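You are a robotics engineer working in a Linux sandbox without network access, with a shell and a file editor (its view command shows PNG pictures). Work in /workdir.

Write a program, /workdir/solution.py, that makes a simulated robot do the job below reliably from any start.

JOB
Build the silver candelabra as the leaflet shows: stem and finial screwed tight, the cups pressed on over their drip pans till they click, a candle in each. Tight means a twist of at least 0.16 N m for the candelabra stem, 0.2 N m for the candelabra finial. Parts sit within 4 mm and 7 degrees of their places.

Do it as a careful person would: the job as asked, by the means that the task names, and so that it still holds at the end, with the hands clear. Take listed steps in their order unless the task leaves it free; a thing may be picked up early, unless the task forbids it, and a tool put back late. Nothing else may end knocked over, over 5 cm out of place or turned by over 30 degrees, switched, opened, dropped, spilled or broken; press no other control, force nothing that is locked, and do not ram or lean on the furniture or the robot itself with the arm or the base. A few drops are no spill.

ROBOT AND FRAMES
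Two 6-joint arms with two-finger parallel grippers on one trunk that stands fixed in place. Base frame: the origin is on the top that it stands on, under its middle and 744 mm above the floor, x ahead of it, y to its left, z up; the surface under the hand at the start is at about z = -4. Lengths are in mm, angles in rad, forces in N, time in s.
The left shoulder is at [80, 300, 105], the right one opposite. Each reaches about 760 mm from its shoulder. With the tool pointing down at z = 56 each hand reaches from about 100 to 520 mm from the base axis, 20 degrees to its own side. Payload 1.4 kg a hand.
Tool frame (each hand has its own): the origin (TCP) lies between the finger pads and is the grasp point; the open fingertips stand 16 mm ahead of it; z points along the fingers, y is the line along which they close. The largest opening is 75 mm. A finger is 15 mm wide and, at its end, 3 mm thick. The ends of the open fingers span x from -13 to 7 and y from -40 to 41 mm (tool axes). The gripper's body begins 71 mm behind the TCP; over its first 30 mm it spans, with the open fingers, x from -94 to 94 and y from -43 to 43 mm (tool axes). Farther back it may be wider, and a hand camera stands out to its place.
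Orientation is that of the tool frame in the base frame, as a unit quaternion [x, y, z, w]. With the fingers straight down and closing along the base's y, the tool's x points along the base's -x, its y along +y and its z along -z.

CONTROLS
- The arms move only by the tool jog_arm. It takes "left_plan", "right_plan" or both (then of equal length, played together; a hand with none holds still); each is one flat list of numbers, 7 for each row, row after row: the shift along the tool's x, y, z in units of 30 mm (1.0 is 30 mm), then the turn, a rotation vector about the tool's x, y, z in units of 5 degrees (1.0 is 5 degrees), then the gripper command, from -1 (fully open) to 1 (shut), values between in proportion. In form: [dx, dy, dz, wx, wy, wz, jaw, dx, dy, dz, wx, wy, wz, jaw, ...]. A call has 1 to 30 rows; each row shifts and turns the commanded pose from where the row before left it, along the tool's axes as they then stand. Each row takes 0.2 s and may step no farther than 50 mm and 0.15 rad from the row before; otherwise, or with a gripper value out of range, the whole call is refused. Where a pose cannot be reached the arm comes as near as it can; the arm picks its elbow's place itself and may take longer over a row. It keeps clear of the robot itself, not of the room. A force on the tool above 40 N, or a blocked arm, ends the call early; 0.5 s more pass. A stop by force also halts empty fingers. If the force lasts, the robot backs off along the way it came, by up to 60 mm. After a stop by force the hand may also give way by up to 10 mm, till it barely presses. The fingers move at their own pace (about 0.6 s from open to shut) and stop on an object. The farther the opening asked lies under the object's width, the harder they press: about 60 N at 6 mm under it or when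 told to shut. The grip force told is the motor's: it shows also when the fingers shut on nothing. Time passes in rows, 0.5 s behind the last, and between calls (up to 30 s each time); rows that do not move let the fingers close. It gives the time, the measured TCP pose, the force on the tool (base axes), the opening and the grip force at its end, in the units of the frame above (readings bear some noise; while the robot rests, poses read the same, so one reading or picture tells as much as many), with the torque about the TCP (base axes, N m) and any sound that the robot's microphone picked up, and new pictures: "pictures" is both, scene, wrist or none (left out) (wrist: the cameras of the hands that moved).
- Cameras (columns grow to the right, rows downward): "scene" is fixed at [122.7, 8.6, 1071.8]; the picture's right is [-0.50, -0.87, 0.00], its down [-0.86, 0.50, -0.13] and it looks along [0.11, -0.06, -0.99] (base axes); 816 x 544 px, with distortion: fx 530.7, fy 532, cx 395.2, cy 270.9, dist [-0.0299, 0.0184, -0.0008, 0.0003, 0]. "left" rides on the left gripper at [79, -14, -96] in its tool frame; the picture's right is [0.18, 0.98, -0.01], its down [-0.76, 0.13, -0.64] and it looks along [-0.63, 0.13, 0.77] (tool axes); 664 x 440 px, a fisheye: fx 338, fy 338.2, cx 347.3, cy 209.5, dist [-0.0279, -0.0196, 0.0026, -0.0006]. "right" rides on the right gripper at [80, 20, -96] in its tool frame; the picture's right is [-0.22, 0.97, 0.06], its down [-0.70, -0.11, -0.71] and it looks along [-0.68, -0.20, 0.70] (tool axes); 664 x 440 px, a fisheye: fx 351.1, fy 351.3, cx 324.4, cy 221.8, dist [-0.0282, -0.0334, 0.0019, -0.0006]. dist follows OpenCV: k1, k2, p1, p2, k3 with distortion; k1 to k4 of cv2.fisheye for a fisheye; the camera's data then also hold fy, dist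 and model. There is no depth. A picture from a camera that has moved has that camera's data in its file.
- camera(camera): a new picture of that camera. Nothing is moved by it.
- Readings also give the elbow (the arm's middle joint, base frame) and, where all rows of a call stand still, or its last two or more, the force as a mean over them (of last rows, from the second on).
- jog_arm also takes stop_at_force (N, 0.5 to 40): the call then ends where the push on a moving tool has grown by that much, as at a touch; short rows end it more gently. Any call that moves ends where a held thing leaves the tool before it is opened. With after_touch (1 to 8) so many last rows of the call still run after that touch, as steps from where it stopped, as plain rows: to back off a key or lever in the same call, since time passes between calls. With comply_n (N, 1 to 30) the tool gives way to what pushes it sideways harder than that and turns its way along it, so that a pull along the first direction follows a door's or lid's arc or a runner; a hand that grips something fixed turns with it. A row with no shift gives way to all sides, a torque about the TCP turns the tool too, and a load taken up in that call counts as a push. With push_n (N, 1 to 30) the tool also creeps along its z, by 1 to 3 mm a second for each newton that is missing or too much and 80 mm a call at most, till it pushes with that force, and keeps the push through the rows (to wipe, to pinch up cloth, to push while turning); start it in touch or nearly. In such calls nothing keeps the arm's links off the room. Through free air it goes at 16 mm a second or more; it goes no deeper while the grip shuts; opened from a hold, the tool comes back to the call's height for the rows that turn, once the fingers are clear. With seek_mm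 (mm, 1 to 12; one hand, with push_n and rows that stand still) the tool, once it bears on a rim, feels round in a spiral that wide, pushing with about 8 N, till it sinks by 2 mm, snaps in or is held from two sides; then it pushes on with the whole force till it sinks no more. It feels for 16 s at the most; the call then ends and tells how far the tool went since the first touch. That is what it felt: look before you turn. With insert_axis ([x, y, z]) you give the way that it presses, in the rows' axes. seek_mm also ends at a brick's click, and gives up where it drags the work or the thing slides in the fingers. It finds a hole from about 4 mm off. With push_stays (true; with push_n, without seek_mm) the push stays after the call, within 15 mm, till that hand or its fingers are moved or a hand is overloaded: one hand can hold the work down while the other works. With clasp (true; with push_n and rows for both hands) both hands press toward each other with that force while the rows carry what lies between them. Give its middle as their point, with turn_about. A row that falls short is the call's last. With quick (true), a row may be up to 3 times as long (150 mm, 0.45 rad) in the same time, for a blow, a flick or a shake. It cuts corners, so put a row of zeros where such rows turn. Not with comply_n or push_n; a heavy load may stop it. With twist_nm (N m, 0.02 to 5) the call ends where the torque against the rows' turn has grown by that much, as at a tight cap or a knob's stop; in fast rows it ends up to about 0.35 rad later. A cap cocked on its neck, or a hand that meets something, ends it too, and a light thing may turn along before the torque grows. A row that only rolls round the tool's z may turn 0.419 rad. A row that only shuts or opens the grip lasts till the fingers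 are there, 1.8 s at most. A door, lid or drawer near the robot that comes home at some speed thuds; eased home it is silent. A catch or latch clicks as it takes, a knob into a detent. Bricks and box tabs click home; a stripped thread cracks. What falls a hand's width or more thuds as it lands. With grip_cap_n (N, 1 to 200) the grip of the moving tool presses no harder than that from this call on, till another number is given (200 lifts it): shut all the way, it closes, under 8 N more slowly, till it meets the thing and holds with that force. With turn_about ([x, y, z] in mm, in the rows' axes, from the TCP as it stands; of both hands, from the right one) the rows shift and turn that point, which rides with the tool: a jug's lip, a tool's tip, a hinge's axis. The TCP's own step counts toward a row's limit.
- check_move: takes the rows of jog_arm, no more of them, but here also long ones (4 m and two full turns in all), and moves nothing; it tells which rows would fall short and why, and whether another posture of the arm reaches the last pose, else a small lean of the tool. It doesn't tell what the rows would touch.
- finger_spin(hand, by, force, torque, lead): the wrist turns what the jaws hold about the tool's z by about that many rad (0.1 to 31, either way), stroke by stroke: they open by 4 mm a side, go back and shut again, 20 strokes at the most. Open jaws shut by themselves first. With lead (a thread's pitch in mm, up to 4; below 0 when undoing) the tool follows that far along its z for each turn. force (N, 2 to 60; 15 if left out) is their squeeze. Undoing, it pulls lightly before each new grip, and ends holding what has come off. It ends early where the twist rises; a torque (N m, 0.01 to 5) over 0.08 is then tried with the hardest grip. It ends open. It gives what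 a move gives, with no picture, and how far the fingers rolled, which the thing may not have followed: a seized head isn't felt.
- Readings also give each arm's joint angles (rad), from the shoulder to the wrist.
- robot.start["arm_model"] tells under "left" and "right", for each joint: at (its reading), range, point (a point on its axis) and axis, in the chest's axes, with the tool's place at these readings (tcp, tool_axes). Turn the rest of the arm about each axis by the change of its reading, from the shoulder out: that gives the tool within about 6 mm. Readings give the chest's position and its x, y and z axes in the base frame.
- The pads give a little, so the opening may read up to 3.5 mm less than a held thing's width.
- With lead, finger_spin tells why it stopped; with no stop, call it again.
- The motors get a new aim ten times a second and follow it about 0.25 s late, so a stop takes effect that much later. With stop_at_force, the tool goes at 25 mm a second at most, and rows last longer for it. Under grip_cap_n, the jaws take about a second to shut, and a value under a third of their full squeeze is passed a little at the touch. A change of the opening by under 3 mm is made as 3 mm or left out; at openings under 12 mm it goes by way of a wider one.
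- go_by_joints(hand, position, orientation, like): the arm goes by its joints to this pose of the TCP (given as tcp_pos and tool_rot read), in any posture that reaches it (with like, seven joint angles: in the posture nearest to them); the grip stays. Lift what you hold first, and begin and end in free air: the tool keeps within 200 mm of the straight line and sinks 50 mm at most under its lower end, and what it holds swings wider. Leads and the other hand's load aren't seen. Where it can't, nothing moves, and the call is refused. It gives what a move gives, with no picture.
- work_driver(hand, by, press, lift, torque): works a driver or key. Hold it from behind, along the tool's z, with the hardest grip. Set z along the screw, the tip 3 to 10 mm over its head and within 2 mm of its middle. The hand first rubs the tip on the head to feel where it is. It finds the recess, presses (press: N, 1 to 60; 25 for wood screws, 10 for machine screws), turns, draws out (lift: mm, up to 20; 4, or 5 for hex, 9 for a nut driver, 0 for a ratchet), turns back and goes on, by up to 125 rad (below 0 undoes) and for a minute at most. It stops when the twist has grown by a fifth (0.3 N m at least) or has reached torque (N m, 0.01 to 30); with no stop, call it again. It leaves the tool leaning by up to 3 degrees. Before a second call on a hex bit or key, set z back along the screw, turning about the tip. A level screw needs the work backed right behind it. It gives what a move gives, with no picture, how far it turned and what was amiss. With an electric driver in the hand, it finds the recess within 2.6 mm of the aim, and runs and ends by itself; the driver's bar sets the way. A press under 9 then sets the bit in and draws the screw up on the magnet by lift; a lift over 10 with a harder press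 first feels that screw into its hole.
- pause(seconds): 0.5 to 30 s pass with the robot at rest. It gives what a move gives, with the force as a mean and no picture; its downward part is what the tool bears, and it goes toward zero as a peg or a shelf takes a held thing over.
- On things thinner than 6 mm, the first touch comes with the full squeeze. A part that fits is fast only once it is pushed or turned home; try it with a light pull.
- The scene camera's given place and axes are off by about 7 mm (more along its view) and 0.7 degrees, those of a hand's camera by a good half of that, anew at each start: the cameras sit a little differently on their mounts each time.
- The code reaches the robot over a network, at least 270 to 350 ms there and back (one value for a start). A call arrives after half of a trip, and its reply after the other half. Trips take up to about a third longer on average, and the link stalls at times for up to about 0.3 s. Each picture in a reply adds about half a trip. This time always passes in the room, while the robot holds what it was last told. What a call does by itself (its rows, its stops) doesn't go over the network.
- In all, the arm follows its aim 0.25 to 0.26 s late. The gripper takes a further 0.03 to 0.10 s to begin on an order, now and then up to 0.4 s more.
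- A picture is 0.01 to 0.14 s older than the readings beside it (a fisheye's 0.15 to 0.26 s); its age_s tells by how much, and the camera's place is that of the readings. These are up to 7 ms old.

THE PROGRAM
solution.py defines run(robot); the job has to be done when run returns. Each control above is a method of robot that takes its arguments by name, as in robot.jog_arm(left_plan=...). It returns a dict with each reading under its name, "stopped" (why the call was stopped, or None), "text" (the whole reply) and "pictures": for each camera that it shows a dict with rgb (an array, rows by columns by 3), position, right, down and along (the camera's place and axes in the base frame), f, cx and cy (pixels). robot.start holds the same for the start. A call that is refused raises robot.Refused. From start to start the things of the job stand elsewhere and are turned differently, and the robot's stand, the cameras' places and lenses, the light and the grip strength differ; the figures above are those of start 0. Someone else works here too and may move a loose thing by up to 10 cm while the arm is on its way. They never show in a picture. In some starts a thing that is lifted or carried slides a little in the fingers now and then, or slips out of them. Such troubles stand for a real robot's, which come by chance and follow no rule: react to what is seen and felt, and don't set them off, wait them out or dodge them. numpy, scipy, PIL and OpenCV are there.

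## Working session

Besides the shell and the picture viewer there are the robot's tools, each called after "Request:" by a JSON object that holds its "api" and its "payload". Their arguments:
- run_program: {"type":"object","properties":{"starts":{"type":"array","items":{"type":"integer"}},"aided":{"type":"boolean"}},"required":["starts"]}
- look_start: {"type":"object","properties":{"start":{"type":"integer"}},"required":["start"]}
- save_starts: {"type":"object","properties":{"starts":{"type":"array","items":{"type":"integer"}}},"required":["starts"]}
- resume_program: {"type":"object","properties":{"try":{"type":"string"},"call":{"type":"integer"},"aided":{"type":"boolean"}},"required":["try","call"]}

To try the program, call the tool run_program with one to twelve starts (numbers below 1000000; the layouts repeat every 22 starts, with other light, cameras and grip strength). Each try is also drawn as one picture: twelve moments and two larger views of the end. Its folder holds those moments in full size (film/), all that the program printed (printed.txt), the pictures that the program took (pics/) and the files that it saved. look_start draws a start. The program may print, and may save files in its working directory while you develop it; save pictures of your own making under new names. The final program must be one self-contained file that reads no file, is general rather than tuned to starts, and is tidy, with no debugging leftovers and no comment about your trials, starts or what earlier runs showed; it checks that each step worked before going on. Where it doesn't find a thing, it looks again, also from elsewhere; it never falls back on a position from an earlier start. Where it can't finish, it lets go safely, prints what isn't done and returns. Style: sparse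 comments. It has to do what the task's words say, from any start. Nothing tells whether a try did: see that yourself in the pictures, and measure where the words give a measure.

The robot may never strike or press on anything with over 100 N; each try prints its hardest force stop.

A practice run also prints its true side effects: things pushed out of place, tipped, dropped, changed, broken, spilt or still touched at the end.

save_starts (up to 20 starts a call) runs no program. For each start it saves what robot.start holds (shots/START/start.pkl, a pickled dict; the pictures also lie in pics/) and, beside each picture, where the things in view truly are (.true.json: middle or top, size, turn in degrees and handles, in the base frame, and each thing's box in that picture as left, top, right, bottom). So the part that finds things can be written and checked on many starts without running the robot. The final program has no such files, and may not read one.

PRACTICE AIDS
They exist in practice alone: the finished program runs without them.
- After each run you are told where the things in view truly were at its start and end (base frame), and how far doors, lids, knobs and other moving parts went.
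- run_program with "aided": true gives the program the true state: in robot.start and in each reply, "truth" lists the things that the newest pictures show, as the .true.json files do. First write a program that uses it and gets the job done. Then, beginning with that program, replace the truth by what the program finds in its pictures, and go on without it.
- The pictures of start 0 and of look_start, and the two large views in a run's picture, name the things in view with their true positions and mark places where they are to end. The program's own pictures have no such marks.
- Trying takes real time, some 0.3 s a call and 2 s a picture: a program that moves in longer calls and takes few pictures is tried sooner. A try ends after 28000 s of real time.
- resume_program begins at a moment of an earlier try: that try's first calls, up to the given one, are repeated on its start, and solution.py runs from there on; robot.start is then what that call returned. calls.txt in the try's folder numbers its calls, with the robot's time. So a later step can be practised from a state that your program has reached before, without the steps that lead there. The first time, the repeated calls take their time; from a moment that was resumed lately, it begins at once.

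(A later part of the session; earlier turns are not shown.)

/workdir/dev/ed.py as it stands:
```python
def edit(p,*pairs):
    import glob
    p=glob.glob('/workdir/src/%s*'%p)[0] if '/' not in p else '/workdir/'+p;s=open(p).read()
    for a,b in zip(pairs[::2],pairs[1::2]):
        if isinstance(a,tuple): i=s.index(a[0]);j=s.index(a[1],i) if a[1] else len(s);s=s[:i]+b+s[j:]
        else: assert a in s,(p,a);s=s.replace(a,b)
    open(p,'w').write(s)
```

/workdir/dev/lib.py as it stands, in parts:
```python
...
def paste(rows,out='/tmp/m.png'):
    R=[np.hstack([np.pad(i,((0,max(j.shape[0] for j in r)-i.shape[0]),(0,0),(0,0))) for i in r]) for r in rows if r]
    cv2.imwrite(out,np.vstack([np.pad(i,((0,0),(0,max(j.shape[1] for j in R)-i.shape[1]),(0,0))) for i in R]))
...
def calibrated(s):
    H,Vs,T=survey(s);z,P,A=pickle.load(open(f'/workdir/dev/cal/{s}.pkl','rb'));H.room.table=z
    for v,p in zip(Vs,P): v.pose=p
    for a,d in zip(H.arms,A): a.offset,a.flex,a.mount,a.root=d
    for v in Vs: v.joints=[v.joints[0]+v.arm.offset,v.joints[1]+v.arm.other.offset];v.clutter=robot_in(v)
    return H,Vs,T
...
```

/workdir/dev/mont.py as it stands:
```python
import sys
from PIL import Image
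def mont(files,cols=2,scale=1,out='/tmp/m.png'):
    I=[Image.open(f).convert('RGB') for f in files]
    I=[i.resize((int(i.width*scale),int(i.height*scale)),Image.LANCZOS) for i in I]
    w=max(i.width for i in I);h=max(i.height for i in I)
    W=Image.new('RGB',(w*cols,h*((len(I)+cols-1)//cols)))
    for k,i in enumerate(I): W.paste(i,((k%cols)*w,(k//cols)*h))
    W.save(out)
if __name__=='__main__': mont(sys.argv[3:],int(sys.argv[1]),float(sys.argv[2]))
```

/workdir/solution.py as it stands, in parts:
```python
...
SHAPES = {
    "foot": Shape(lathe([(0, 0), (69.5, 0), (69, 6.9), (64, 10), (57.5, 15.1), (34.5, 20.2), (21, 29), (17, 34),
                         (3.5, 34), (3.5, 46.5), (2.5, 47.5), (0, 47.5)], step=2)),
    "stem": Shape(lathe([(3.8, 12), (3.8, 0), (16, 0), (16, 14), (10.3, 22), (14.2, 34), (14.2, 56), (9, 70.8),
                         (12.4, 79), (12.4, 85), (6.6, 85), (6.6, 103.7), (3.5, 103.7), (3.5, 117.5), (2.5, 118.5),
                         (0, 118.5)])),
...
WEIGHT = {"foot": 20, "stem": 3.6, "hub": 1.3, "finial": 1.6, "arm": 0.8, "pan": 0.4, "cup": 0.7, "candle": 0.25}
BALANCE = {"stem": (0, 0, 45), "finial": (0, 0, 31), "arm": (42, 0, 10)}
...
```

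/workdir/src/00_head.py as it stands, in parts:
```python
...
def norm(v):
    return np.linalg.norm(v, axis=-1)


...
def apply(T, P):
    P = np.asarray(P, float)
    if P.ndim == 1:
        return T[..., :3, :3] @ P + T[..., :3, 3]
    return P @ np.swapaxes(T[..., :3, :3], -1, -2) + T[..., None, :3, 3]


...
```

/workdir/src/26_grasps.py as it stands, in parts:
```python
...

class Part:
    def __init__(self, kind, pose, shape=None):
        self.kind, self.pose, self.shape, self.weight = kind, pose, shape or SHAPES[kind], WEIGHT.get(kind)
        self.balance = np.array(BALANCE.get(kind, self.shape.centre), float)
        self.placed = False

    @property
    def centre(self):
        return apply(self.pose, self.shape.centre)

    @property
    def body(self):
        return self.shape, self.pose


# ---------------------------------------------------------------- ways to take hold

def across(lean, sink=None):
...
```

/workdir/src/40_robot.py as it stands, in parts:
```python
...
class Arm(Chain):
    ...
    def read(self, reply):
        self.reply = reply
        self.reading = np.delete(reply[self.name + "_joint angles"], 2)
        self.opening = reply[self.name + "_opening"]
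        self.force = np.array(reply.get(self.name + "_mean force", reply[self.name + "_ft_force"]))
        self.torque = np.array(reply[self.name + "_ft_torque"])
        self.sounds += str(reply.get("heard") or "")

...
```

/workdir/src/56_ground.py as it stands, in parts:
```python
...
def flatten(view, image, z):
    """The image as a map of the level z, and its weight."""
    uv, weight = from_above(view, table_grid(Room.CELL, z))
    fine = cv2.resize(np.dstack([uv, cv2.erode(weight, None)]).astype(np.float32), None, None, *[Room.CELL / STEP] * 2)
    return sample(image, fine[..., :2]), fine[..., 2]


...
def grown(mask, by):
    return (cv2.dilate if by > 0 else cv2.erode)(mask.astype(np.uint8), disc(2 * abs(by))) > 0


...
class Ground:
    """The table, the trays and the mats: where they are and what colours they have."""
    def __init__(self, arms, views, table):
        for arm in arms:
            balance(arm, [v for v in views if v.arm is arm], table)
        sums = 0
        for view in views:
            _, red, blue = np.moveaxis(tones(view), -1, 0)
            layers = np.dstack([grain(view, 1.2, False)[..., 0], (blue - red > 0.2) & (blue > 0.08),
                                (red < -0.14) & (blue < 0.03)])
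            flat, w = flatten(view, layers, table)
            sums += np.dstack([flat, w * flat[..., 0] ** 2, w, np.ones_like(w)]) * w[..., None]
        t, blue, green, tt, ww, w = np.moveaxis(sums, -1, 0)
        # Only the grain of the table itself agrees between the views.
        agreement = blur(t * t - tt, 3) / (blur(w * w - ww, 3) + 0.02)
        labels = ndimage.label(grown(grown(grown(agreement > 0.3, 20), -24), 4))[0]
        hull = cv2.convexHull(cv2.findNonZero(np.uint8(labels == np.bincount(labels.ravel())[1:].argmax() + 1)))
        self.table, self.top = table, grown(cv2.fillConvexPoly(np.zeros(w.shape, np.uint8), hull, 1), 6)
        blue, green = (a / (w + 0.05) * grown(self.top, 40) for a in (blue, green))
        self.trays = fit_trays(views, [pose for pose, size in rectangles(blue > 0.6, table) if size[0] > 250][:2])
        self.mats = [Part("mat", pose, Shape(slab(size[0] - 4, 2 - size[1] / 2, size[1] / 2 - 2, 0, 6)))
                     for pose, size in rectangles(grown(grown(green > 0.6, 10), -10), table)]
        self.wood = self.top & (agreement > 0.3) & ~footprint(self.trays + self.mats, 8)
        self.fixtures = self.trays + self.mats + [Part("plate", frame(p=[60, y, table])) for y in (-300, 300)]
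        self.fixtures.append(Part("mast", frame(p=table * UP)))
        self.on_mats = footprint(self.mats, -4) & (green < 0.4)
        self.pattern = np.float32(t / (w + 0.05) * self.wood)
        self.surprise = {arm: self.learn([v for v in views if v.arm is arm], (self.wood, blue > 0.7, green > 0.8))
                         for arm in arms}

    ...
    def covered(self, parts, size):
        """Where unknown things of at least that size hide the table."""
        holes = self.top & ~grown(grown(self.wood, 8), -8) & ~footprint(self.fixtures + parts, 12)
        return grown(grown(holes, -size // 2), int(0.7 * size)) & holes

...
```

```bash
cd /workdir && cat src/80_joining.py; cat dev/hook.py dev/mock.py dev/build.sh dev/ed.py
```

```text
# ---------------------------------------------------------------- putting parts together

# For each kind: where it sits on its host, how deep it goes in, how far above its place
# it comes to rest by itself, the height of its lower end, and whether that end is a peg.
JOINTS = {"stem": ((0, 0, 34), 13.5, 5.5, 0, False),
          "hub": ((0, 0, 85), 18.7, 0, 0, False),
          "finial": ((0, 0, 22), 11.5, 6.5, 0, False),
          "arm": ((SOCKET_RADIUS, 0, 22), 19.8, 0, -19.8, True),
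          "pan": ((ARM_SPAN, 0, 23.5), 16.2, 0, 0, False),
          "cup": ((ARM_SPAN, 0, 25.8), 13.9, 3, 0, False),
          "candle": ((0, 0, 20), 18, 0, 0, True)}
HOVER, PITCH = 22.0, 1.25


class Seat:
    def __init__(self, kind, host, turn=0.0):
        place, self.depth, self.proud, end, self.peg = JOINTS[kind]
        self.kind, self.host, self.tip = kind, host, end * UP
        self.offset = frame(about(2, turn)) @ frame(p=place)

    @property
    def pose(self):
        return self.host.pose @ self.offset

    @property
    def mouth(self):
        return apply(self.pose, self.tip + self.depth * UP)

    @property
    def lift(self):
        return self.depth + HOVER + 12 * (self.kind == "hub")

    def above(self):
        """Where the part waits before it goes in; the arms keep away from the finial."""
        return self.pose @ frame(p=(8 * (self.kind == "arm"), 0, self.lift))

    def miss(self, pose):
        """Where the part's lower end is, seen from where it belongs."""
        return apply(inv(self.pose) @ pose, self.tip) - self.tip


class Fitter(Hands):
    def built(self):
        return [p for p in self.room.parts if p.placed]

    def hidden(self, arm, seat, tools):
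        """The cost of tool poses whose camera does not see the joint well."""
        cameras = (tools @ arm.mount).reshape(-1, 4, 4)
        eyes, others = cameras[:, :3, 3] + seat.depth * UP, [p for p in self.built() if p.top > seat.mouth[2] + 8]
        line = seat.mouth + (eyes - seat.mouth)[:, None] * np.linspace(0.08, 0.8, 12)[:, None]
        gap = self.room.distance(line, 10, [p for p in others if p is not seat.host]).min(1)
        return (np.clip((6 - gap) / 3, 0, 3) + 3 * np.maximum(-unit(eyes - seat.mouth)[:, 2] - 0.1, 0)).reshape(tools.shape[:-2])

    def anchor(self, view, seat, doubt, others=()):
        """Corrects where the view's hand is thought to be by where it sees the seat. Returns the score."""
        built = self.built()
        near = [p for p in built if p is seat.host or p.shape.distance(apply(inv(p.pose), [seat.mouth]))[0] < 20]
        axes = between(UP, unit(seat.mouth - view.eye))
        for group, shift in ((built, 3 * doubt), (near, 1.5)):
            hiding = [*others, *(p.body for p in built if p not in group)]
            change, score = fit([view], [p.body for p in group], np.eye(4), freedom([shift, shift, shift / 3], 0.3, axes),
                                hiding, seat.mouth, thin=1 + len(group) // 4)
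            error = seat.mouth - apply(change, seat.mouth)
            if score > 0.12:
                view.pose = shifted(view.pose, error)
                view.arm.correct(error)
        return score

    def refit(self, views, free):
        """Finds the whole candelabra again after it may have shifted."""
        built = self.built()
        change, score = fit(views, [p.body for p in built], np.eye(4), free, centre=built[0].pose[:3, 3])
        for part in built:
            part.pose = change @ part.pose
        return score

    def watch(self, arm, seat):
        """Brings the other hand's camera to where it sees the joint from the side."""
        helper, focus = arm.other, seat.mouth
        tool = seat.pose @ frame(p=seat.depth * UP) @ inv(arm.hold)
        own = unit(apply(tool, arm.mount[:3, 3]) - focus)
        seated = seat.pose @ inv(arm.hold)
        arm.next_postures = [q for q in arm.inverse(np.array([seated, seated @ BACK])) if play(q) > -0.5]

        def rate(eyes):
            way = unit(eyes - focus)
            return norm(eyes - focus) / 150 + 4 * (way @ own) ** 4 + 4 * (way[:, 2] - 0.5) ** 2

        Q, eyes, cost = (a[:60] for a in self.room.viewpoints(helper, focus, rate))
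        if not len(Q):
            return None
        points = np.vstack([apply(tool @ arm.hold, arm.part.shape.sparse), apply(seat.host.pose, seat.host.shape.sparse)])
        weights = np.exp(-norm(points - focus) / 20)
        bodies = [*hand_bodies(tool, arm.opening), (Balls(*arm_balls(arm, arm.joints())), np.eye(4)),
                  *(p.body for p in self.built() if p is not seat.host)]
        hidden = [np.average(concealed(points, eye, bodies + hand_bodies(helper.forward(q), helper.opening), 3),
                             weights=weights) for q, eye in zip(Q, eyes)]
        self.move(helper, Q[np.argmin(cost + 8 * np.array(hidden))])
        return helper

    def gauge(self, arm, helper, seat, doubt=1.0):
        """Measures the held part against its seat."""
        part, views = arm.part, [self.look(a) for a in (arm, helper) if a]
        self.find_hold(arm, views[0], doubt)
        scores = [self.anchor(view, seat, doubt, [(part.shape, arm.pose() @ arm.hold)]) for view in views]
        if max(scores) < 0.14:
            raise Lost(seat.host, seat.host.centre)
        part.pose = arm.pose() @ arm.hold
        if helper and scores[1] > 0.14:
            tip, across = apply(part.pose, seat.tip), 0.7 if scores[0] > 0.14 else 3
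            free = freedom([across, across, 3], [2, 2, 0.7], between(UP, unit(tip - views[0].eye)))
            part.pose = fit([v for v, s in zip(views, scores) if s > 0.14], *part.body, free, self.neighbours(part), seat.tip)[0]
            arm.correct(apply(part.pose, seat.tip) - tip)
            arm.hold = inv(arm.pose()) @ part.pose

    def engage(self, arm, helper, seat, tried):
        """Lands the part tilted a little short of the mouth and slides it till its edge catches."""
        def tool(aside, height, leaning):
            where = seat.tip + aside + (seat.depth + height) * UP
            lean = rotation(np.cross(UP, way) * (7 if seat.peg else -7) * DEG * leaning)
            return seat.pose @ frame(lean, where) @ frame(p=-seat.tip) @ inv(arm.hold)

        ways = []
        for turn in (-45, 45, 0, -90, 90) if seat.kind == "arm" else range(0, 360, 45):
            way = about(2, turn * DEG)[:, 0]
            Q = arm.inverse(np.array([tool(-3 * way, 4, 1), tool(4 * way, -5, 1)]))
            cost = strain(Q).max()
            if cost < 99:
                cost += crowding(self.room.clearance(arm, Q, arm.opening, self.built()).min() - 0.5)
            ways.append((cost + sum(1 + way @ old for old in tried) + len(ways) / 100, way))
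        way = min(ways, key=lambda w: w[0])[1]
        tried.append(way)

        def tip():
            return apply(arm.hold, seat.tip)

        for height in (24, 3.5) if seat.kind == "hub" and len(tried) == 1 else (3.5,):
            start = tool(-2.5 * way * (seat.kind != "hub"), height, 1)
            arm.follow(arm.line(start, 5))
            arm.learn(arm.inverse(start))
            arm.trim(start, tip(), (2, 2, 2, 3, 3, 3), 2)
        self.gauge(arm, helper, seat, 0.6)
        arm.trim(tool(-2.5 * way, 3, 1), tip())
        self.report(arm, seat, "start")
        here = seat.miss(arm.pose() @ arm.hold)
        landing = np.linspace(here[2] - seat.depth, -2, 5)[1:]
        path = [tool(-2.5 * way, h, 1) for h in landing] + [tool(s * way, -1, 1) for s in np.linspace(-2.5, 6, 9)]
        arm.follow(arm.inverse(np.array(path)), np.r_[0, 0, 0, 0.5, 1.5, [2] * 8], tip(), rest=0)
        self.report(arm, seat, "slid")
        here = seat.miss(arm.pose() @ arm.hold)
        aside, height = here * [1, 1, 0], here[2] - seat.depth
        path = [tool(aside + 3 * (1 - t) * way, height - 1 - 3 * t, 1 - t) for t in np.linspace(0, 1, 7)[1:]]
        arm.follow(arm.inverse(np.array(path)), 2, tip(), rest=1)
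        self.report(arm, seat, "upright")
        here = seat.miss(arm.pose() @ arm.hold)
        if here[2] < seat.depth - 2.8 and norm(here[:2]) < 5:
            return True
        arm.follow(arm.line(tool(here * [1, 1, 0], 6, 0), 4), rest=0)
        return False

    def sink(self, arm, seat, push=3.0):
        """Pushes the engaged part down, rocking it where it sticks. Returns how high it stays."""
        rocking = 0
        for _ in range(12):
            before = seat.miss(arm.pose() @ arm.hold)
            t = np.linspace(0, 1, 13 if rocking else 5)[1:, None]
            circle = np.c_[np.cos(3 * np.pi * t), np.sin(3 * np.pi * t), 0 * t] * np.minimum(1, 5 * t * (1 - t) * 1.5)
            step = np.clip(before[2] - seat.proud + 1, 1, 3 if rocking else 7)
            poses = frame(rotation(circle * rocking * 2 * DEG), seat.tip + before - step * t * UP) @ frame(p=-seat.tip)
            arm.follow(arm.inverse(seat.pose @ poses @ inv(arm.hold)), push + rocking, apply(arm.hold, seat.tip), 1)
            self.report(arm, seat, f"sink {rocking}")
            height = seat.miss(arm.pose() @ arm.hold)[2]
            if height < before[2] - 1.2:
                rocking = 0
            elif height < seat.proud + 1.5 or rocking == 2:
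                break
            else:
                rocking += 1
            if height < -4:
                break
        return height

    def press(self, arm, seat):
        """Pushes the held cup ever harder till it clicks."""
        for force in (6, 10, 14, 18, 22, 25, 28, 31):
            if "snap" in arm.sounds or "click" in arm.sounds:
                break
            arm.drive = np.zeros(6)
            arm.follow([arm.joints()] * 3, force, apply(arm.hold, seat.tip))
            self.report(arm, seat, f"press {force}")
        for share in (0.5, 0):
            arm.follow([arm.joints()] * 2, share * force, apply(arm.hold, seat.tip))
        return "snap" in arm.sounds or "click" in arm.sounds

    def insert(self, arm, seat):
        """Brings the held part to its seat, puts it in and lets go."""
        part, tried = arm.part, []
        self.reach(arm, seat.above() @ inv(arm.hold))
        helper, arm.sounds = self.watch(arm, seat), ""
        self.gauge(arm, helper, seat)
        for _ in range(6):
            if not self.engage(arm, helper, seat, tried):
                continue
            self.sink(arm, seat)
            self.gauge(arm, helper, seat)
            self.report(arm, seat, "seen")
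            miss = seat.miss(part.pose)
            if norm(miss[:2]) < 3.5 and miss[2] < seat.depth - 3.5:
                break
            arm.follow(arm.line(shifted(arm.pose(), (seat.depth + 6 - miss[2]) * UP), 4))
        else:
            raise Failed(f"the {part.kind} does not go in")
        if miss[2] > seat.proud + 2.5:
            self.sink(arm, seat, 5)
        part.fast = part.kind == "cup" and self.press(arm, seat)
        self.let_go(arm)
        self.check_seat(part, seat, [self.look(a) for a in (arm, helper) if a])

    def check_seat(self, part, seat, views):
        """Sees how the part has come to sit."""
        part.placed, part.pose = False, seat.pose @ frame(p=(not part.fast) * seat.proud * UP)
        views = [view for view in views if self.anchor(view, seat, 1, [part.body]) > 0.14] or views
        part.pose, score = fit(views, *part.body, freedom([0.7, 0.7, 3], [2.5, 2.5, 3]), self.neighbours(part), seat.tip)
        if score < 0.7 * PLAIN[part.kind]:
            raise Lost(part, part.centre)
        part.placed, part.seat = True, seat

    def grip_for_turning(self, part):
        """The arm, the grasp and the widest range of headings through which it can turn the part."""
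        grasps, options = GRASPS[part.kind], []
        for arm, k in itertools.product(self.arms, range(len(grasps.cost))):
            turns = heading(part.centre - arm.base) - np.arange(-180, 180, 5) * DEG
            tools = frame(about(2, turns), part.seat.pose[:3, 3] + 3 * UP) @ grasps.poses[k, 0]
            Q = arm.inverse(tools)
            good = strain(Q) < 0.6
            if good.any():
                good[good] = self.room.clearance(arm, Q[good], grasps.width[k] + 14) > 1
            for run, in ndimage.find_objects(ndimage.label(good)[0]):
                span = np.arange(run.start, run.stop)[max(0, (run.stop - run.start - 36) // 2):][:36]
                if len(span) > 5 and strain(arm.inverse(tools[span[len(span) // 2]] @ BACK)) < 3:
                    options.append((len(span) - 4 * grasps.cost[k], arm, k, turns[span]))
        if not options:
            raise Stuck(f"no hand can turn the {part.kind}")
        return max(options, key=lambda o: o[0])[1:]

    def screw(self, part):
        """Turns the part stroke by stroke till the twist has stopped two strokes in a row."""
        arm, k, turns = self.grip_for_turning(part)
        grasps, seat, middle = GRASPS[part.kind], part.seat, turns[len(turns) // 2]
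        height, stops, now = np.clip(seat.miss(part.pose)[2], 0, 8), 0, middle

        def tool(turn):
            return frame(about(2, turn), seat.pose[:3, 3] + height * UP) @ grasps.poses[k, 0]

        def swing(start, end, push=0.0, **options):
            arm.follow(arm.rows_through(arm.inverse(tool(np.linspace(start, end, 14)))), push, rest=0, **options)

        self.park(arm.other)
        arm.jaw = grasps.width[k] + 14
        self.reach(arm, tool(middle) @ BACK)
        if self.anchor(self.look(arm), seat, 1) < 0.14:
            raise Lost(seat.host, seat.host.centre)
        arm.follow(arm.line(tool(middle), 10), rest=0)
        for _ in range(int(10 * 2 * np.pi / np.ptp(turns))):
            swing(now, turns[0])
            arm.settle()
            arm.grip(0, 200)
            if abs(arm.opening - grasps.width[k]) > 4:
                self.let_go(arm, grasps.width[k] + 20)
                raise Lost(part, part.centre)
            try:
                swing(turns[0], turns[-1], 1.5, twist_nm=0.25)
                stops = 0
            except Failed:
                stops += "torque" in (arm.reply["stopped"] or "")
                start = arm.pose()
                self.report(arm, seat, "stop")
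                if stops:
                    arm.follow([arm.inverse(turned(start, about(2, -t * DEG), seat.pose[:3, 3])) for t in (1, 2, 3, 3, 4, 5, 6)])
                self.report(arm, seat, "more")
                arm.relax()
            now = turns[np.argmin(norm(arm.inverse(tool(turns)) - arm.joints()))]
            self.report(arm, seat, f"stroke {(turns[0] - now) / DEG:.0f}")
            height = max(0, height - (turns[0] - now) / (2 * np.pi) * PITCH)
            arm.grip(grasps.width[k] + 14)
            if not arm.aim_known:
                arm.settle()
            if stops == 2:
                break
        swing(now, middle)
        arm.follow(arm.line(tool(middle) @ BACK, 10))
        part.fast, part.pose, view = stops == 2, seat.pose, self.look(arm)
        self.refit([view], freedom([3, 3, 0], [0, 0, 10 * (part.kind == "finial")]))
        self.check_seat(part, seat, [view])
        part.fast &= seat.miss(part.pose)[2] < 2
        if not part.fast:
            raise Failed(f"the {part.kind} is not tight")
        part.pose = seat.pose


import pickle,time,os
np.set_printoptions(precision=1,suppress=True,linewidth=200)
def overlay(v,bodies,n=330,others=()):
    P,T,w=visible_edges(v,bodies,[*others,*v.clutter]);A=np.vstack([apply(p,s.sparse) for s,p in bodies]);P0=(A.min(0)+A.max(0))/2
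    z=unit(P0-v.eye);x=unit(np.cross(v.pose[:3,1],z));y=np.cross(z,x);Dd=norm(P0-v.eye)
    pr=lambda Q:np.c_[Q@x,Q@y]*(Dd/(Q@z))[:,None]
    half=np.abs(pr(A-v.eye)).max()*1.15
    g=np.linspace(-half,half,n);uv=v.project(P0+g[None,:,None]*x+g[:,None,None]*y).astype(np.float32)
    im=cv2.remap(np.ascontiguousarray(v.rgb[...,::-1]),uv[...,0],uv[...,1],cv2.INTER_CUBIC)
    for a,b in zip((pr(P-v.eye)/half+1)/2*(n-1),w): cv2.circle(im,tuple(np.round(a*8).astype(int).tolist()),5,(0,0,255) if b==1 else (0,200,0),-1,cv2.LINE_AA,3)
    return im
class Spy:
    n=0;t0=time.time();truth=[];now=0;busy=0
    def __init__(s,robot): s.r=robot;s.start=dict(robot.start);s.Refused=robot.Refused
    def __getattr__(s,name):
        def f(**k):
            t=time.time();Spy.n+=1
            try: r=getattr(s.r,name)(**k)
            except s.Refused as e: note('!! refused',name,str(e)[:140]);raise
            Spy.busy+=time.time()-t;Spy.now=r.get('time',Spy.now)
            if r.get('pictures'): Spy.truth=r.get('truth') or []
            ex={a:b for a,b in r.items() if not a.startswith(('left_','right_','chest')) and a not in('text','time','pictures','truth','taken','arm_model') and 'joints allow' not in a and b}
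            if ex: note('!!',str(ex)[:160])
            return r
        return f
def note(*a):
    with open('log.txt','a') as f: print('%d t%.0f'%(Spy.n,Spy.now),*a,file=f)
def say(*names):
    for t in Spy.truth:
        if any(n in t['name'] for n in names): note('   T',t['name'],t['centre'],t['yaw'],t['tilt'])
def state(a,tag=''): note(a.name[0],tag,a.pose()[:3,3],'lag',(a.aim-a.reading)/DEG,'F',a.force,(a.torque*100).round().astype(int),'o',a.opening)
_fit=fit
def fit(views,group,pose,free,others=(),*a,**k):
    T,s=_fit(views,group,pose,free,others,*a,**k)
    if len(views)<3 and free.shape[1] and not k.get('thin',1)>1:
        g=[(group,np.eye(4))] if isinstance(group,Shape) else group;nm=[n for n in SHAPES if SHAPES[n] is g[-1][0]][0] if isinstance(group,Shape) else 'host'
        c=apply(g[-1][1],g[-1][0].centre);note('  fit%d'%len(views),nm,'%.2f'%s,apply(T,c)-apply(pose,c),rotvec(T[:3,:3]@pose[:3,:3].T)/DEG)
        for v in views: cv2.imwrite('f%04d_%s.jpg'%(getattr(v,'n',0),nm),overlay(v,[(sh,T@o) for sh,o in g],others=others))
    return T,s
_look=Hands.look
def look(self,arm):
    v=_look(self,arm);v.n=Spy.n
    pickle.dump(dict(pic=dict(arm.reply['pictures'][arm.name],rgb=cv2.imencode('.png',v.rgb[...,::-1])[1]),tool=arm.pose(),mount=arm.mount,opening=arm.opening,hold=arm.hold,held=arm.part and arm.part.kind,arm=arm.name,q=arm.joints(),offset=arm.offset,q2=self.other(arm).joints(),o2=self.other(arm).opening,truth=Spy.truth,parts=[(p.kind,p.pose,p.placed) for p in self.room.parts]),open('v%04d.pkl'%Spy.n,'wb'))
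    return v
Hands.look=look
def save(J):
    R=J.room;ix=lambda p:('part',R.parts.index(p)) if isinstance(p,Part) and p in R.parts else None if isinstance(p,Part) else p
    pickle.dump(dict(arms=[{k:ix(v) for k,v in a.__dict__.items() if k not in('robot','reply')} for a in J.arms],map=(R.table,(R.floor-R.table).astype(np.int8),R.heights.astype(np.int16)),
      parts=[{k:ix(v) for k,v in p.__dict__.items() if k not in('shape','views')} for p in R.parts]),open('s%04d.pkl'%Spy.n,'wb'))
def restore(cls,robot,path):
    robot=Spy(robot);robot.start['pictures']=pickle.load(open('/workdir/shots/0/start.pkl','rb'))['pictures'];J=cls(robot);S=pickle.load(open('/workdir/runs/'+path,'rb'));Spy.n=int(path[-8:-4])
    J.room.set_map(*S['map']);J.room.parts[:]=[Part(d['kind'],d['pose']) for d in S['parts']]
    for o,d in zip(J.arms+J.room.parts,S['arms']+S['parts']): o.__dict__.update({k:J.room.parts[v[1]] if isinstance(v,tuple) and v[:1]==('part',) else v for k,v in d.items()})
    return J
_send=Arm.send
def send(self,aims,rest=2,**o):
    try: _send(self,aims,rest,**o)
    finally:
        with open('sends.pkl','ab') as f: pickle.dump(dict(n=Spy.n,t=Spy.now,h=self.name,aim=self.aim,read=self.reading,q=self.joints(),F=self.force,M=self.torque,o=self.opening,jaw=self.jaw,g=self.reply[self.name+'_grasp_force'],rows=len(aims),rest=rest,held=self.part and self.part.kind),f)
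Arm.send=send
_settle=Arm.settle
def settle(self):
    a=self.reading;_settle(self);d=(self.reading-a)/DEG
    if np.abs(d).max()>1.8: note('settle moved',d,'lag',(self.aim-self.reading)/DEG)
Arm.settle=settle
def report(self,arm,seat,t): p=arm.pose()@arm.hold;note('  ',t,seat.miss(p),'tilt',rotvec(seat.pose[:3,:3].T@p[:3,:3])/DEG,'F',arm.force)
Fitter.report=report
import sys,os,pickle,io,contextlib,numpy as np,shutil
G={};exec(compile(open('/workdir/solution.py').read(),'/workdir/solution.py','exec'),G)
class M:
    class Refused(Exception): pass
    def __init__(s):
        S=pickle.load(open('/workdir/shots/0/start.pkl','rb'));s.c={h:G['Chain'](h) for h in G['SIDE']};s.start=s.r=S
        if len(sys.argv)==3: S.update(pickle.load(open(f'/workdir/runs/{sys.argv[1]}/log.pkl','rb'))[int(sys.argv[2])-1])
        if len(sys.argv)==2:
            for a in pickle.load(open(f'/workdir/runs/{sys.argv[1]}','rb'))['arms']: S[a['name']+'_joint angles']=np.insert(a['aim'],2,0)
        for k in ('pics','h','qc','jaw'): S.pop(k,0)
    def jog_arm(s,**k):
        for h,c in s.c.items():
            T=c.forward(np.array(s.r[h+'_joint angles'])[[0,1,3,4,5,6]])
            for r in np.reshape(k.get(h+'_plan',[]),(-1,7)):
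                assert np.linalg.norm(r[:3])<=5/3 and (np.linalg.norm(r[3:6])<=1.718 or np.abs(r[:5]).max()<1e-9),r
                T=T@G['frame'](G['rotation'](r[3:6]*np.radians(5)),r[:3]*30);s.r[h+'_opening']=max(20,37.5*(1-r[6]));s.r['time']+=.2
            s.r[h+'_joint angles']=np.insert(c.inverse(T),2,0)
        s.r['time']+=.85;return dict(s.r)
    def __getattr__(s,n): return lambda **k:dict(s.r)
G['_fit']=lambda v,g,p,*a,**k:(p,.5);_e=G['Fitter'].engage;G['Fitter'].engage=lambda *a:_e(*a) or True
shutil.rmtree('/tmp/mock',ignore_errors=True);os.makedirs('/tmp/mock');os.chdir('/tmp/mock')
G['run'](M());print('mock ok')
cd /workdir; cat src/*.py dev/hook.py $(for f in $@; do echo dev/$f.py; done) > solution.py; python3 -c "import runpy;runpy.run_path('solution.py')"
def edit(p,*pairs):
    import glob
    p=glob.glob('/workdir/src/%s*'%p)[0] if '/' not in p else '/workdir/'+p;s=open(p).read()
    for a,b in zip(pairs[::2],pairs[1::2]):
        if isinstance(a,tuple): i=s.index(a[0]);j=s.index(a[1],i) if a[1] else len(s);s=s[:i]+b+s[j:]
        else: assert a in s,(p,a);s=s.replace(a,b)
    open(p,'w').write(s)
```

```bash
cd /workdir && python3 - <<'E'
exec(open('/workdir/dev/ed.py').read())
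edit('26',("class Part:","# ---------------------------------------------------------------- ways to take hold"),'''class Part:
    def __init__(self, kind, pose, shape=None):
        self.kind, self.shape, self.weight = kind, shape or SHAPES[kind], WEIGHT.get(kind)
        self.pose, self.balance = pose, np.array(BALANCE.get(kind, self.shape.centre), float)
        self.seat, self.placed, self.fast = None, False, False

    @property
    def pose(self):
        return self.body[1]

    @pose.setter
    def pose(self, pose):
        self.body, self.centre, skin = (self.shape, pose), apply(pose, self.shape.centre), apply(pose, self.shape.sparse)
        self.top, self.breadth = skin[:, 2].max() + 3, norm((skin - self.centre)[:, :2]).max() + 3


''')
E
cat dev/lib.py dev/t8.py dev/t6.py; cat dev/x4.py; ls dev/cal | head -100 | tr '\n' ' '
```

```text
import sys,pickle,time,glob,os
for f in sorted(glob.glob('/workdir/src/*.py')): exec(compile(open(f).read(),f,'exec'))
np.set_printoptions(precision=2,suppress=True,linewidth=170)
_h=open('/workdir/dev/hook.py').read();exec(_h[_h.index('def overlay'):_h.index('class Spy')])
def paste(rows,out='/tmp/m.png'):
    R=[np.hstack([np.pad(i,((0,max(j.shape[0] for j in r)-i.shape[0]),(0,0),(0,0))) for i in r]) for r in rows if r]
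    cv2.imwrite(out,np.vstack([np.pad(i,((0,0),(0,max(j.shape[1] for j in R)-i.shape[1]),(0,0))) for i in R]))
def sends(run):
    o=[];f=open(sorted(glob.glob(f'/workdir/runs/{run}*/sends.pkl'))[0],'rb')
    while f.peek(1): o.append(pickle.load(f))
    return o
def loadview(path):
    d=pickle.load(open(path,'rb'));p=dict(d['pic']);p['rgb']=cv2.imdecode(p['rgb'],1)[...,::-1];v=View(p);v.d=d
    if d.get('tool') is not None:
        v.pose=d['tool']@d['mount'];v.clutter=hand_bodies(d['tool'],d['opening'])
        if 'q2' in d:
            o=Chain([h for h in SIDE if h!=d['arm']][0]);v.clutter+=hand_bodies(o.forward(d['q2']),d['o2'])+[(Balls(*arm_balls(o,d['q2'])),np.eye(4))]
    return v
def V(run,n): return loadview(glob.glob('/workdir/runs/%03d*/v%04d.pkl'%(run,n))[0])
def survey(s):
    S=pickle.load(open(f'/workdir/shots/{s}/start.pkl','rb'))
    class Rb: start=S
    H=Hands(Rb());Vs=[];T={}
    for f in sorted(glob.glob(f'/workdir/runs/02[34]_start{s}/v*.pkl')):
        v=loadview(f);v.arm=[a for a in H.arms if a.name==v.d['arm']][0];v.joints=[v.d['q'],v.d['q2']];v.openings=[v.d['opening'],v.d['o2']];Vs.append(v)
        v.clutter=robot_in(v)
        for t in v.d['truth']: T[(t['name'],tuple(np.round(np.array(t['centre'])/1)))]=t
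    return H,Vs,list(T.values())
def calibrated(s):
    H,Vs,T=survey(s);z,P,A=pickle.load(open(f'/workdir/dev/cal/{s}.pkl','rb'));H.room.table=z
    for v,p in zip(Vs,P): v.pose=p
    for a,d in zip(H.arms,A): a.offset,a.flex,a.mount,a.root=d
    for v in Vs: v.joints=[v.joints[0]+v.arm.offset,v.joints[1]+v.arm.other.offset];v.clutter=robot_in(v)
    return H,Vs,T
NAME={'foot':'candelabra foot','stem':'candelabra stem','hub':'candelabra hub','finial':'candelabra finial','arm':'candelabra arm','pan':'drip pan','cup':'candle cup','candle':'red candle'}
DEBUG=[]
exec(open('/workdir/dev/lib.py').read())
for s in map(int,sys.argv[1:]):
    H,Vs,T=calibrated(s);G=Ground(H.arms,Vs,H.room.table);C=Chart(G,Vs)
    H.sweep=lambda:Vs;calibrate=lambda *a:G.table;U=[]
    def seek(chart,hints,*a): pass
    H.seek=seek;_s=Chart.search
    def search(*a,**k): f,u=_s(*a,**k);U[:]=u;return f,u
    Chart.search=search;H.explore();Chart.search=_s;m={k:v for k,v in H.missing().items() if v}
    for p in U:
        if H.missing()[p.kind] and p.kind=='cup' and not overlap(p,H.room.parts): H.room.parts.append(p)
    for k in NEEDED:
        for t in T:
            if t['name']==NAME[k] and H.missing()[k] and all(norm(p.centre-t['centre'])>25 for p in H.room.parts if p.kind==k):
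                R=about(2,t['yaw']*DEG)@about(0,t['tilt']*DEG);H.room.parts.append(Part(k,frame(R,np.add(t['centre'],[0,0,2.7])-R@SHAPES[k].centre)))
    print(s,m,{k:v for k,v in H.missing().items() if v},end='; ',flush=True)
    pickle.dump(dict(parts=[(p.kind,p.pose) for p in H.room.parts],fix=[(p.kind,p.pose,p.shape.box[1]-2) for p in G.fixtures],table=G.table,heights=G.heights(H.room.parts),top=G.top),open(f'/workdir/dev/cal/W{s}.pkl','wb'))
    if s in(0,16):
        rng=np.random.default_rng(0);E=[]
        for v in Vs[6::3]:
            w=copy.copy(v);w.pose=displaced(v.pose,freedom(2,.35)@rng.normal(size=6),v.eye);c=v.eye+v.pose[:3,2]*(G.table-v.eye[2])/v.pose[2,2];e0=norm(w.project(c)-v.project(c));t=time.time();G.register(w);E.append('%.1f>%.1f'%(e0,norm(w.project(c)-v.project(c))))
        print('\nregister',*E,time.time()-t)
exec(open('/workdir/dev/lib.py').read())
for s in map(int,sys.argv[1:]):
    H,Vs,T=calibrated(s);DEBUG.clear()
    t=time.time();G=Ground(H.arms,Vs,H.room.table);C=Chart(G,Vs);t1=time.time()
    P=table_grid(STEP,0);far=np.min([norm(P[...,:2]-a.base[:2]) for a in H.arms],0)
    doubt=(.4*grown(G.covered([],190),-10)+~grown(G.top,10)+.3*footprint(G.mats,-20)+np.maximum(far-600,0)/400+np.maximum(np.min([norm(P[...,:2]-p.centre[:2]) for p in G.trays],0)-350,0)/300).astype(np.float32)
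    found,uns=C.search(NEEDED,G.fixtures,doubt);print('==',s,'%.0f %.0f s'%(t1-t,time.time()-t1),end=' ');rows=[]
    # gauge
    A=[(p.centre[:2],min((np.array(t['centre'][:2]) for t in T if t['name']==NAME[p.kind]),key=lambda c:norm(c-p.centre[:2]))) for p in found if p.kind!='cup']
    A=np.array([a for a in A if norm(a[0]-a[1])<20]);M=cv2.estimateAffinePartial2D(A[:,0].copy(),A[:,1].copy())[0]
    for k in NEEDED:
        o=[];Ps=[p for p in found if p.kind==k]
        for p in Ps:
            d=[M@[*p.centre[:2],1]-t['centre'][:2] for t in T if t['name']==NAME[k]];e=min(norm(np.array(d))) if d else 99
            if e>4 and k!='cup': o.append('BAD%d'%e)
            rows.append(overlay(best_views(Vs,p.centre,1)[0],[p.body],96))
        rows+=[np.zeros((96,96,3),np.uint8)]*(NEEDED[k]-len(Ps))
        rej=[p for p in uns if p.kind==k and all(norm(p.centre-q.centre)>25 for q in Ps)];m=lambda p:p.merit
        print(k[:3],'MISS '*(NEEDED[k]-len(Ps))+'%.1f/%.1f'%(min(map(m,Ps),default=0),max(map(m,rej),default=0)),*o,end='; ')
    print(flush=True)
    cv2.imwrite(f'/tmp/p{s}.png',np.hstack(rows))
    M=C.maps();im=np.clip(np.dstack([M[...,2],M[...,2],M[...,2]+M[...,1]])*255,0,255).astype(np.uint8);im[~G.top]//=2;im[...,1]=np.maximum(im[...,1],np.kron(C.heights(found),np.ones((4,4)))*.9)
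    for p in found:
        for a in to_map(apply(p.pose,p.shape.sparse[::2])).round().astype(int): im[min(a[0],495),min(a[1],855)]=(255,100,0)
    cv2.imwrite(f'/tmp/g{s}.png',im[::-1,::-1])
    pickle.dump([(p.kind,p.pose,p.merit) for p in found],open(f'/workdir/dev/cal/P{s}.pkl','wb'))
LOOKOUTS = ((0.1, 1.35, 1.43, 1.25, -0.7), (-0.3, 1.66, 1.43, 1.44, 0.15),
            (0.12, 1.27, 1.35, 1.05, 1.95), (-0.1, 1.75, 1.44, 2.1, -1.88))
SWEEP = {"left": np.linspace(1.2, -0.8, 12), "right": np.linspace(1.2, -1.5, 16)}
def run(robot):
    J=Fitter(Spy(robot));room=J.room
    X,Y=np.meshgrid(*[Room.CORNER[i]+8*np.arange(Room.SIZE[i])+4 for i in (0,1)],indexing='ij')
    room.set_map(0,0*X,np.where(X>540,300,112)*(X>60))
    for a in J.arms: a.jaw=14.;J.park(a)
    for a in J.arms:
        for k,az in enumerate(SWEEP[a.name]):
            q=np.r_[az,LOOKOUTS[(3-k)%4]];c=room.clearance(a,q[None],75.,now=True)[0]
            if c<1.5: note('skip',a.name,k,c);continue
            J.move(a,q);J.look(a);state(a,'%d c%.1f'%(k,c))
        J.park(a)
    print('real',time.time()-Spy.t0,'busy',Spy.busy)
0.pkl 1.pkl 10.pkl 11.pkl 12.pkl 13.pkl 14.pkl 15.pkl 16.pkl 17.pkl 18.pkl 19.pkl 2.pkl 20.pkl 21.pkl 3.pkl 4.pkl 5.pkl 6.pkl 7.pkl 8.pkl 9.pkl P0.pkl P1.pkl P10.pkl P11.pkl P12.pkl P13.pkl P14.pkl P15.pkl P16.pkl P17.pkl P18.pkl P19.pkl P2.pkl P20.pkl P21.pkl P3.pkl P4.pkl P5.pkl P6.pkl P7.pkl P8.pkl P9.pkl T0.pkl T1.pkl T10.pkl T11.pkl T12.pkl T13.pkl T14.pkl T15.pkl T16.pkl T17.pkl T18.pkl T19.pkl T2.pkl T20.pkl T21.pkl T3.pkl T4.pkl T5.pkl T6.pkl T7.pkl T8.pkl T9.pkl W0.pkl W1.pkl W10.pkl W11.pkl W12.pkl W13.pkl W14.pkl W15.pkl W16.pkl W17.pkl W18.pkl W19.pkl W2.pkl W20.pkl W21.pkl W3.pkl W4.pkl W5.pkl W6.pkl W7.pkl W8.pkl W9.pkl free0.pkl free1.pkl free10.pkl free11.pkl free12.pkl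 free13.pkl free14.pkl free15.pkl free16.pkl free17.pkl free18.pkl free19.pkl 
```

View /workdir/start0/pics/000_scene.png

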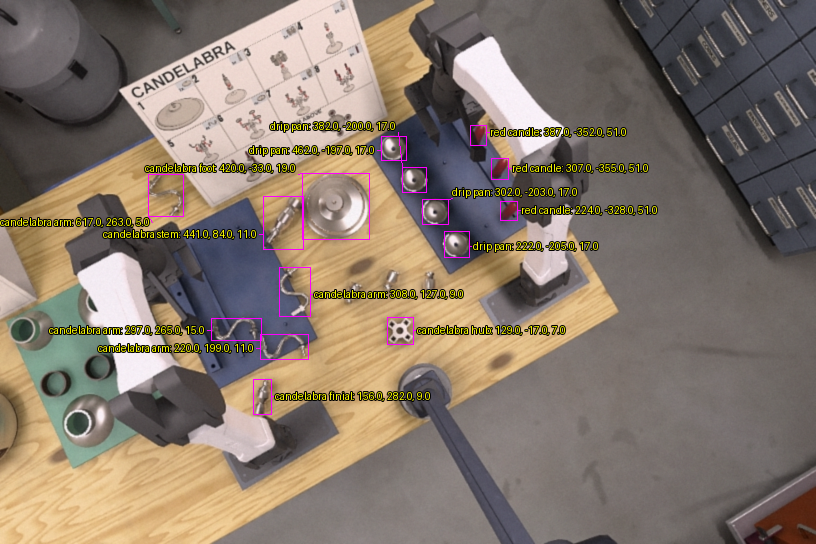

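```bash
cd /workdir && export OMP_NUM_THREADS=1 && cat > dev/t10.py <<'E'
exec(open('/workdir/dev/lib.py').read())
R=[]
for s in map(int,sys.argv[1:]):
    H,Vs,T=calibrated(s);G=Ground(H.arms,Vs,H.room.table)
    S=0
    for v in Vs:
        f,w=flatten(v,v.rgb,G.table);w=w**3;S=S+np.dstack([f*w[...,None],w])
    im=(S[...,:3]/(S[...,3:]+1e-9)).astype(np.uint8)[...,::-1].copy()
    im[~G.top]//=2;im[G.wood&~grown(G.wood,-2)]=(0,255,0)
    R.append(cv2.resize(im[::-1,::-1],None,None,.8,.8))
paste([R[:2],R[2:]])
E
python3 dev/t10.py 1 12 19 20
```

```text
(no output)
```

View /tmp/m.png

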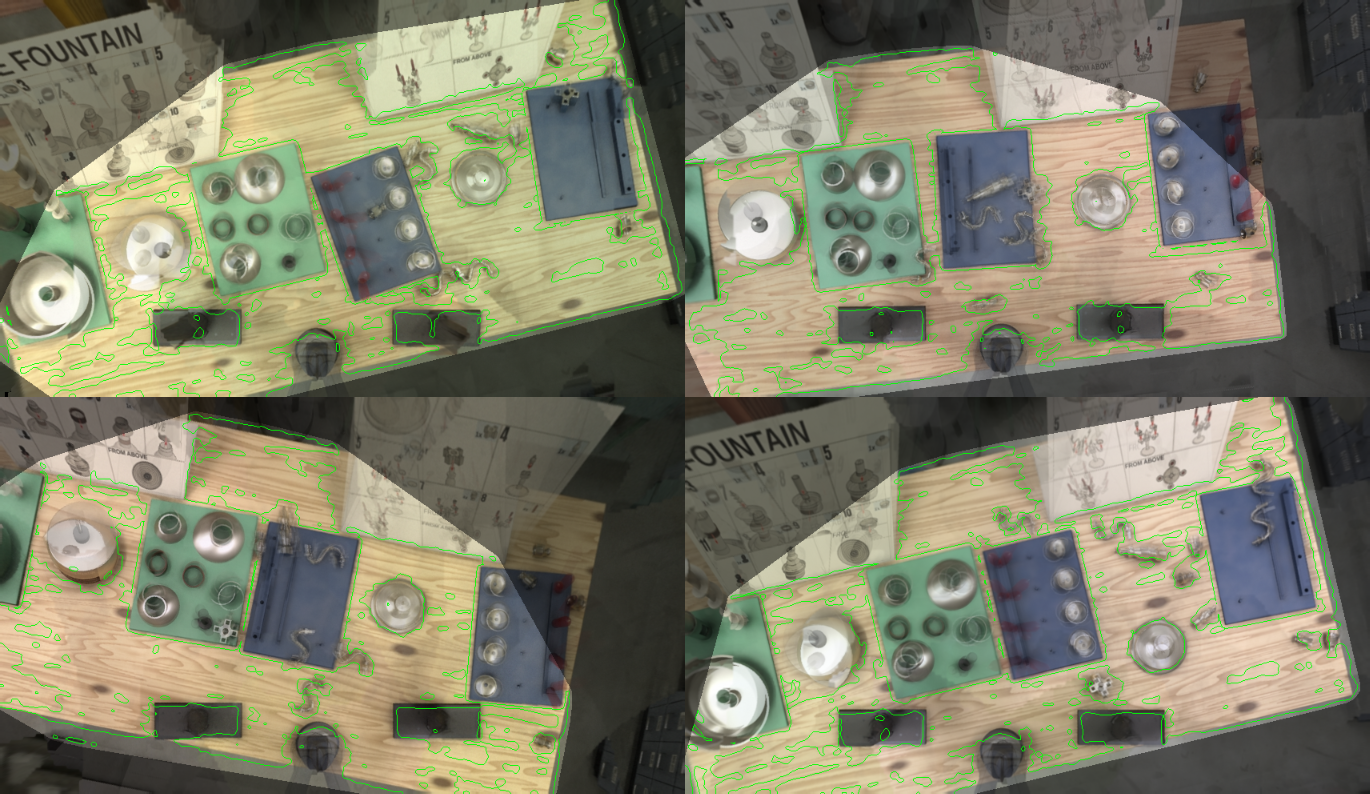

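```bash
cd /workdir && export OMP_NUM_THREADS=1 && python3 - <<'E'
exec(open('/workdir/dev/ed.py').read())
edit('56',("        hull = cv2.convexHull(cv2.findNonZero(np.uint8(labels","        blue, green = (a / (w"),'''        large = (np.bincount(labels.ravel())[labels] * STEP ** 2 > 6000) & (labels > 0)
        corners = cv2.boxPoints(cv2.minAreaRect(cv2.findNonZero(np.uint8(large)))).astype(np.int32)
        self.table, self.top = table, grown(cv2.fillConvexPoly(np.zeros(w.shape, np.uint8), corners, 1), 6)
''')
E
cat > dev/t10.py <<'E'
exec(open('/workdir/dev/lib.py').read())
for s in map(int,sys.argv[1:]):
    H,Vs,T=calibrated(s);G=Ground(H.arms,Vs,H.room.table)
    S=0
    for v in Vs:
        f,w=flatten(v,v.rgb,G.table);w=w**3;S=S+np.dstack([f*w[...,None],w])
    im=(S[...,:3]/(S[...,3:]+1e-9)).astype(np.uint8)[...,::-1].copy()
    cv2.imwrite(f'/workdir/dev/cal/mosaic{s}.png',im)
    im[~G.top]//=2;c=G.covered([],100);im[c&~grown(c,-4)]=(0,255,0);c=G.covered([],190);im[c&~grown(c,-4)]=(0,0,255)
    cv2.imwrite(f'/tmp/g{s:02d}.png',im[::-1,::-1])
E
(python3 dev/t10.py $(seq 0 10) & python3 dev/t10.py $(seq 11 21); wait); python3 dev/mont.py 4 0.5 /tmp/g[0-2][0-9].png
```

```text
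(no output)
```

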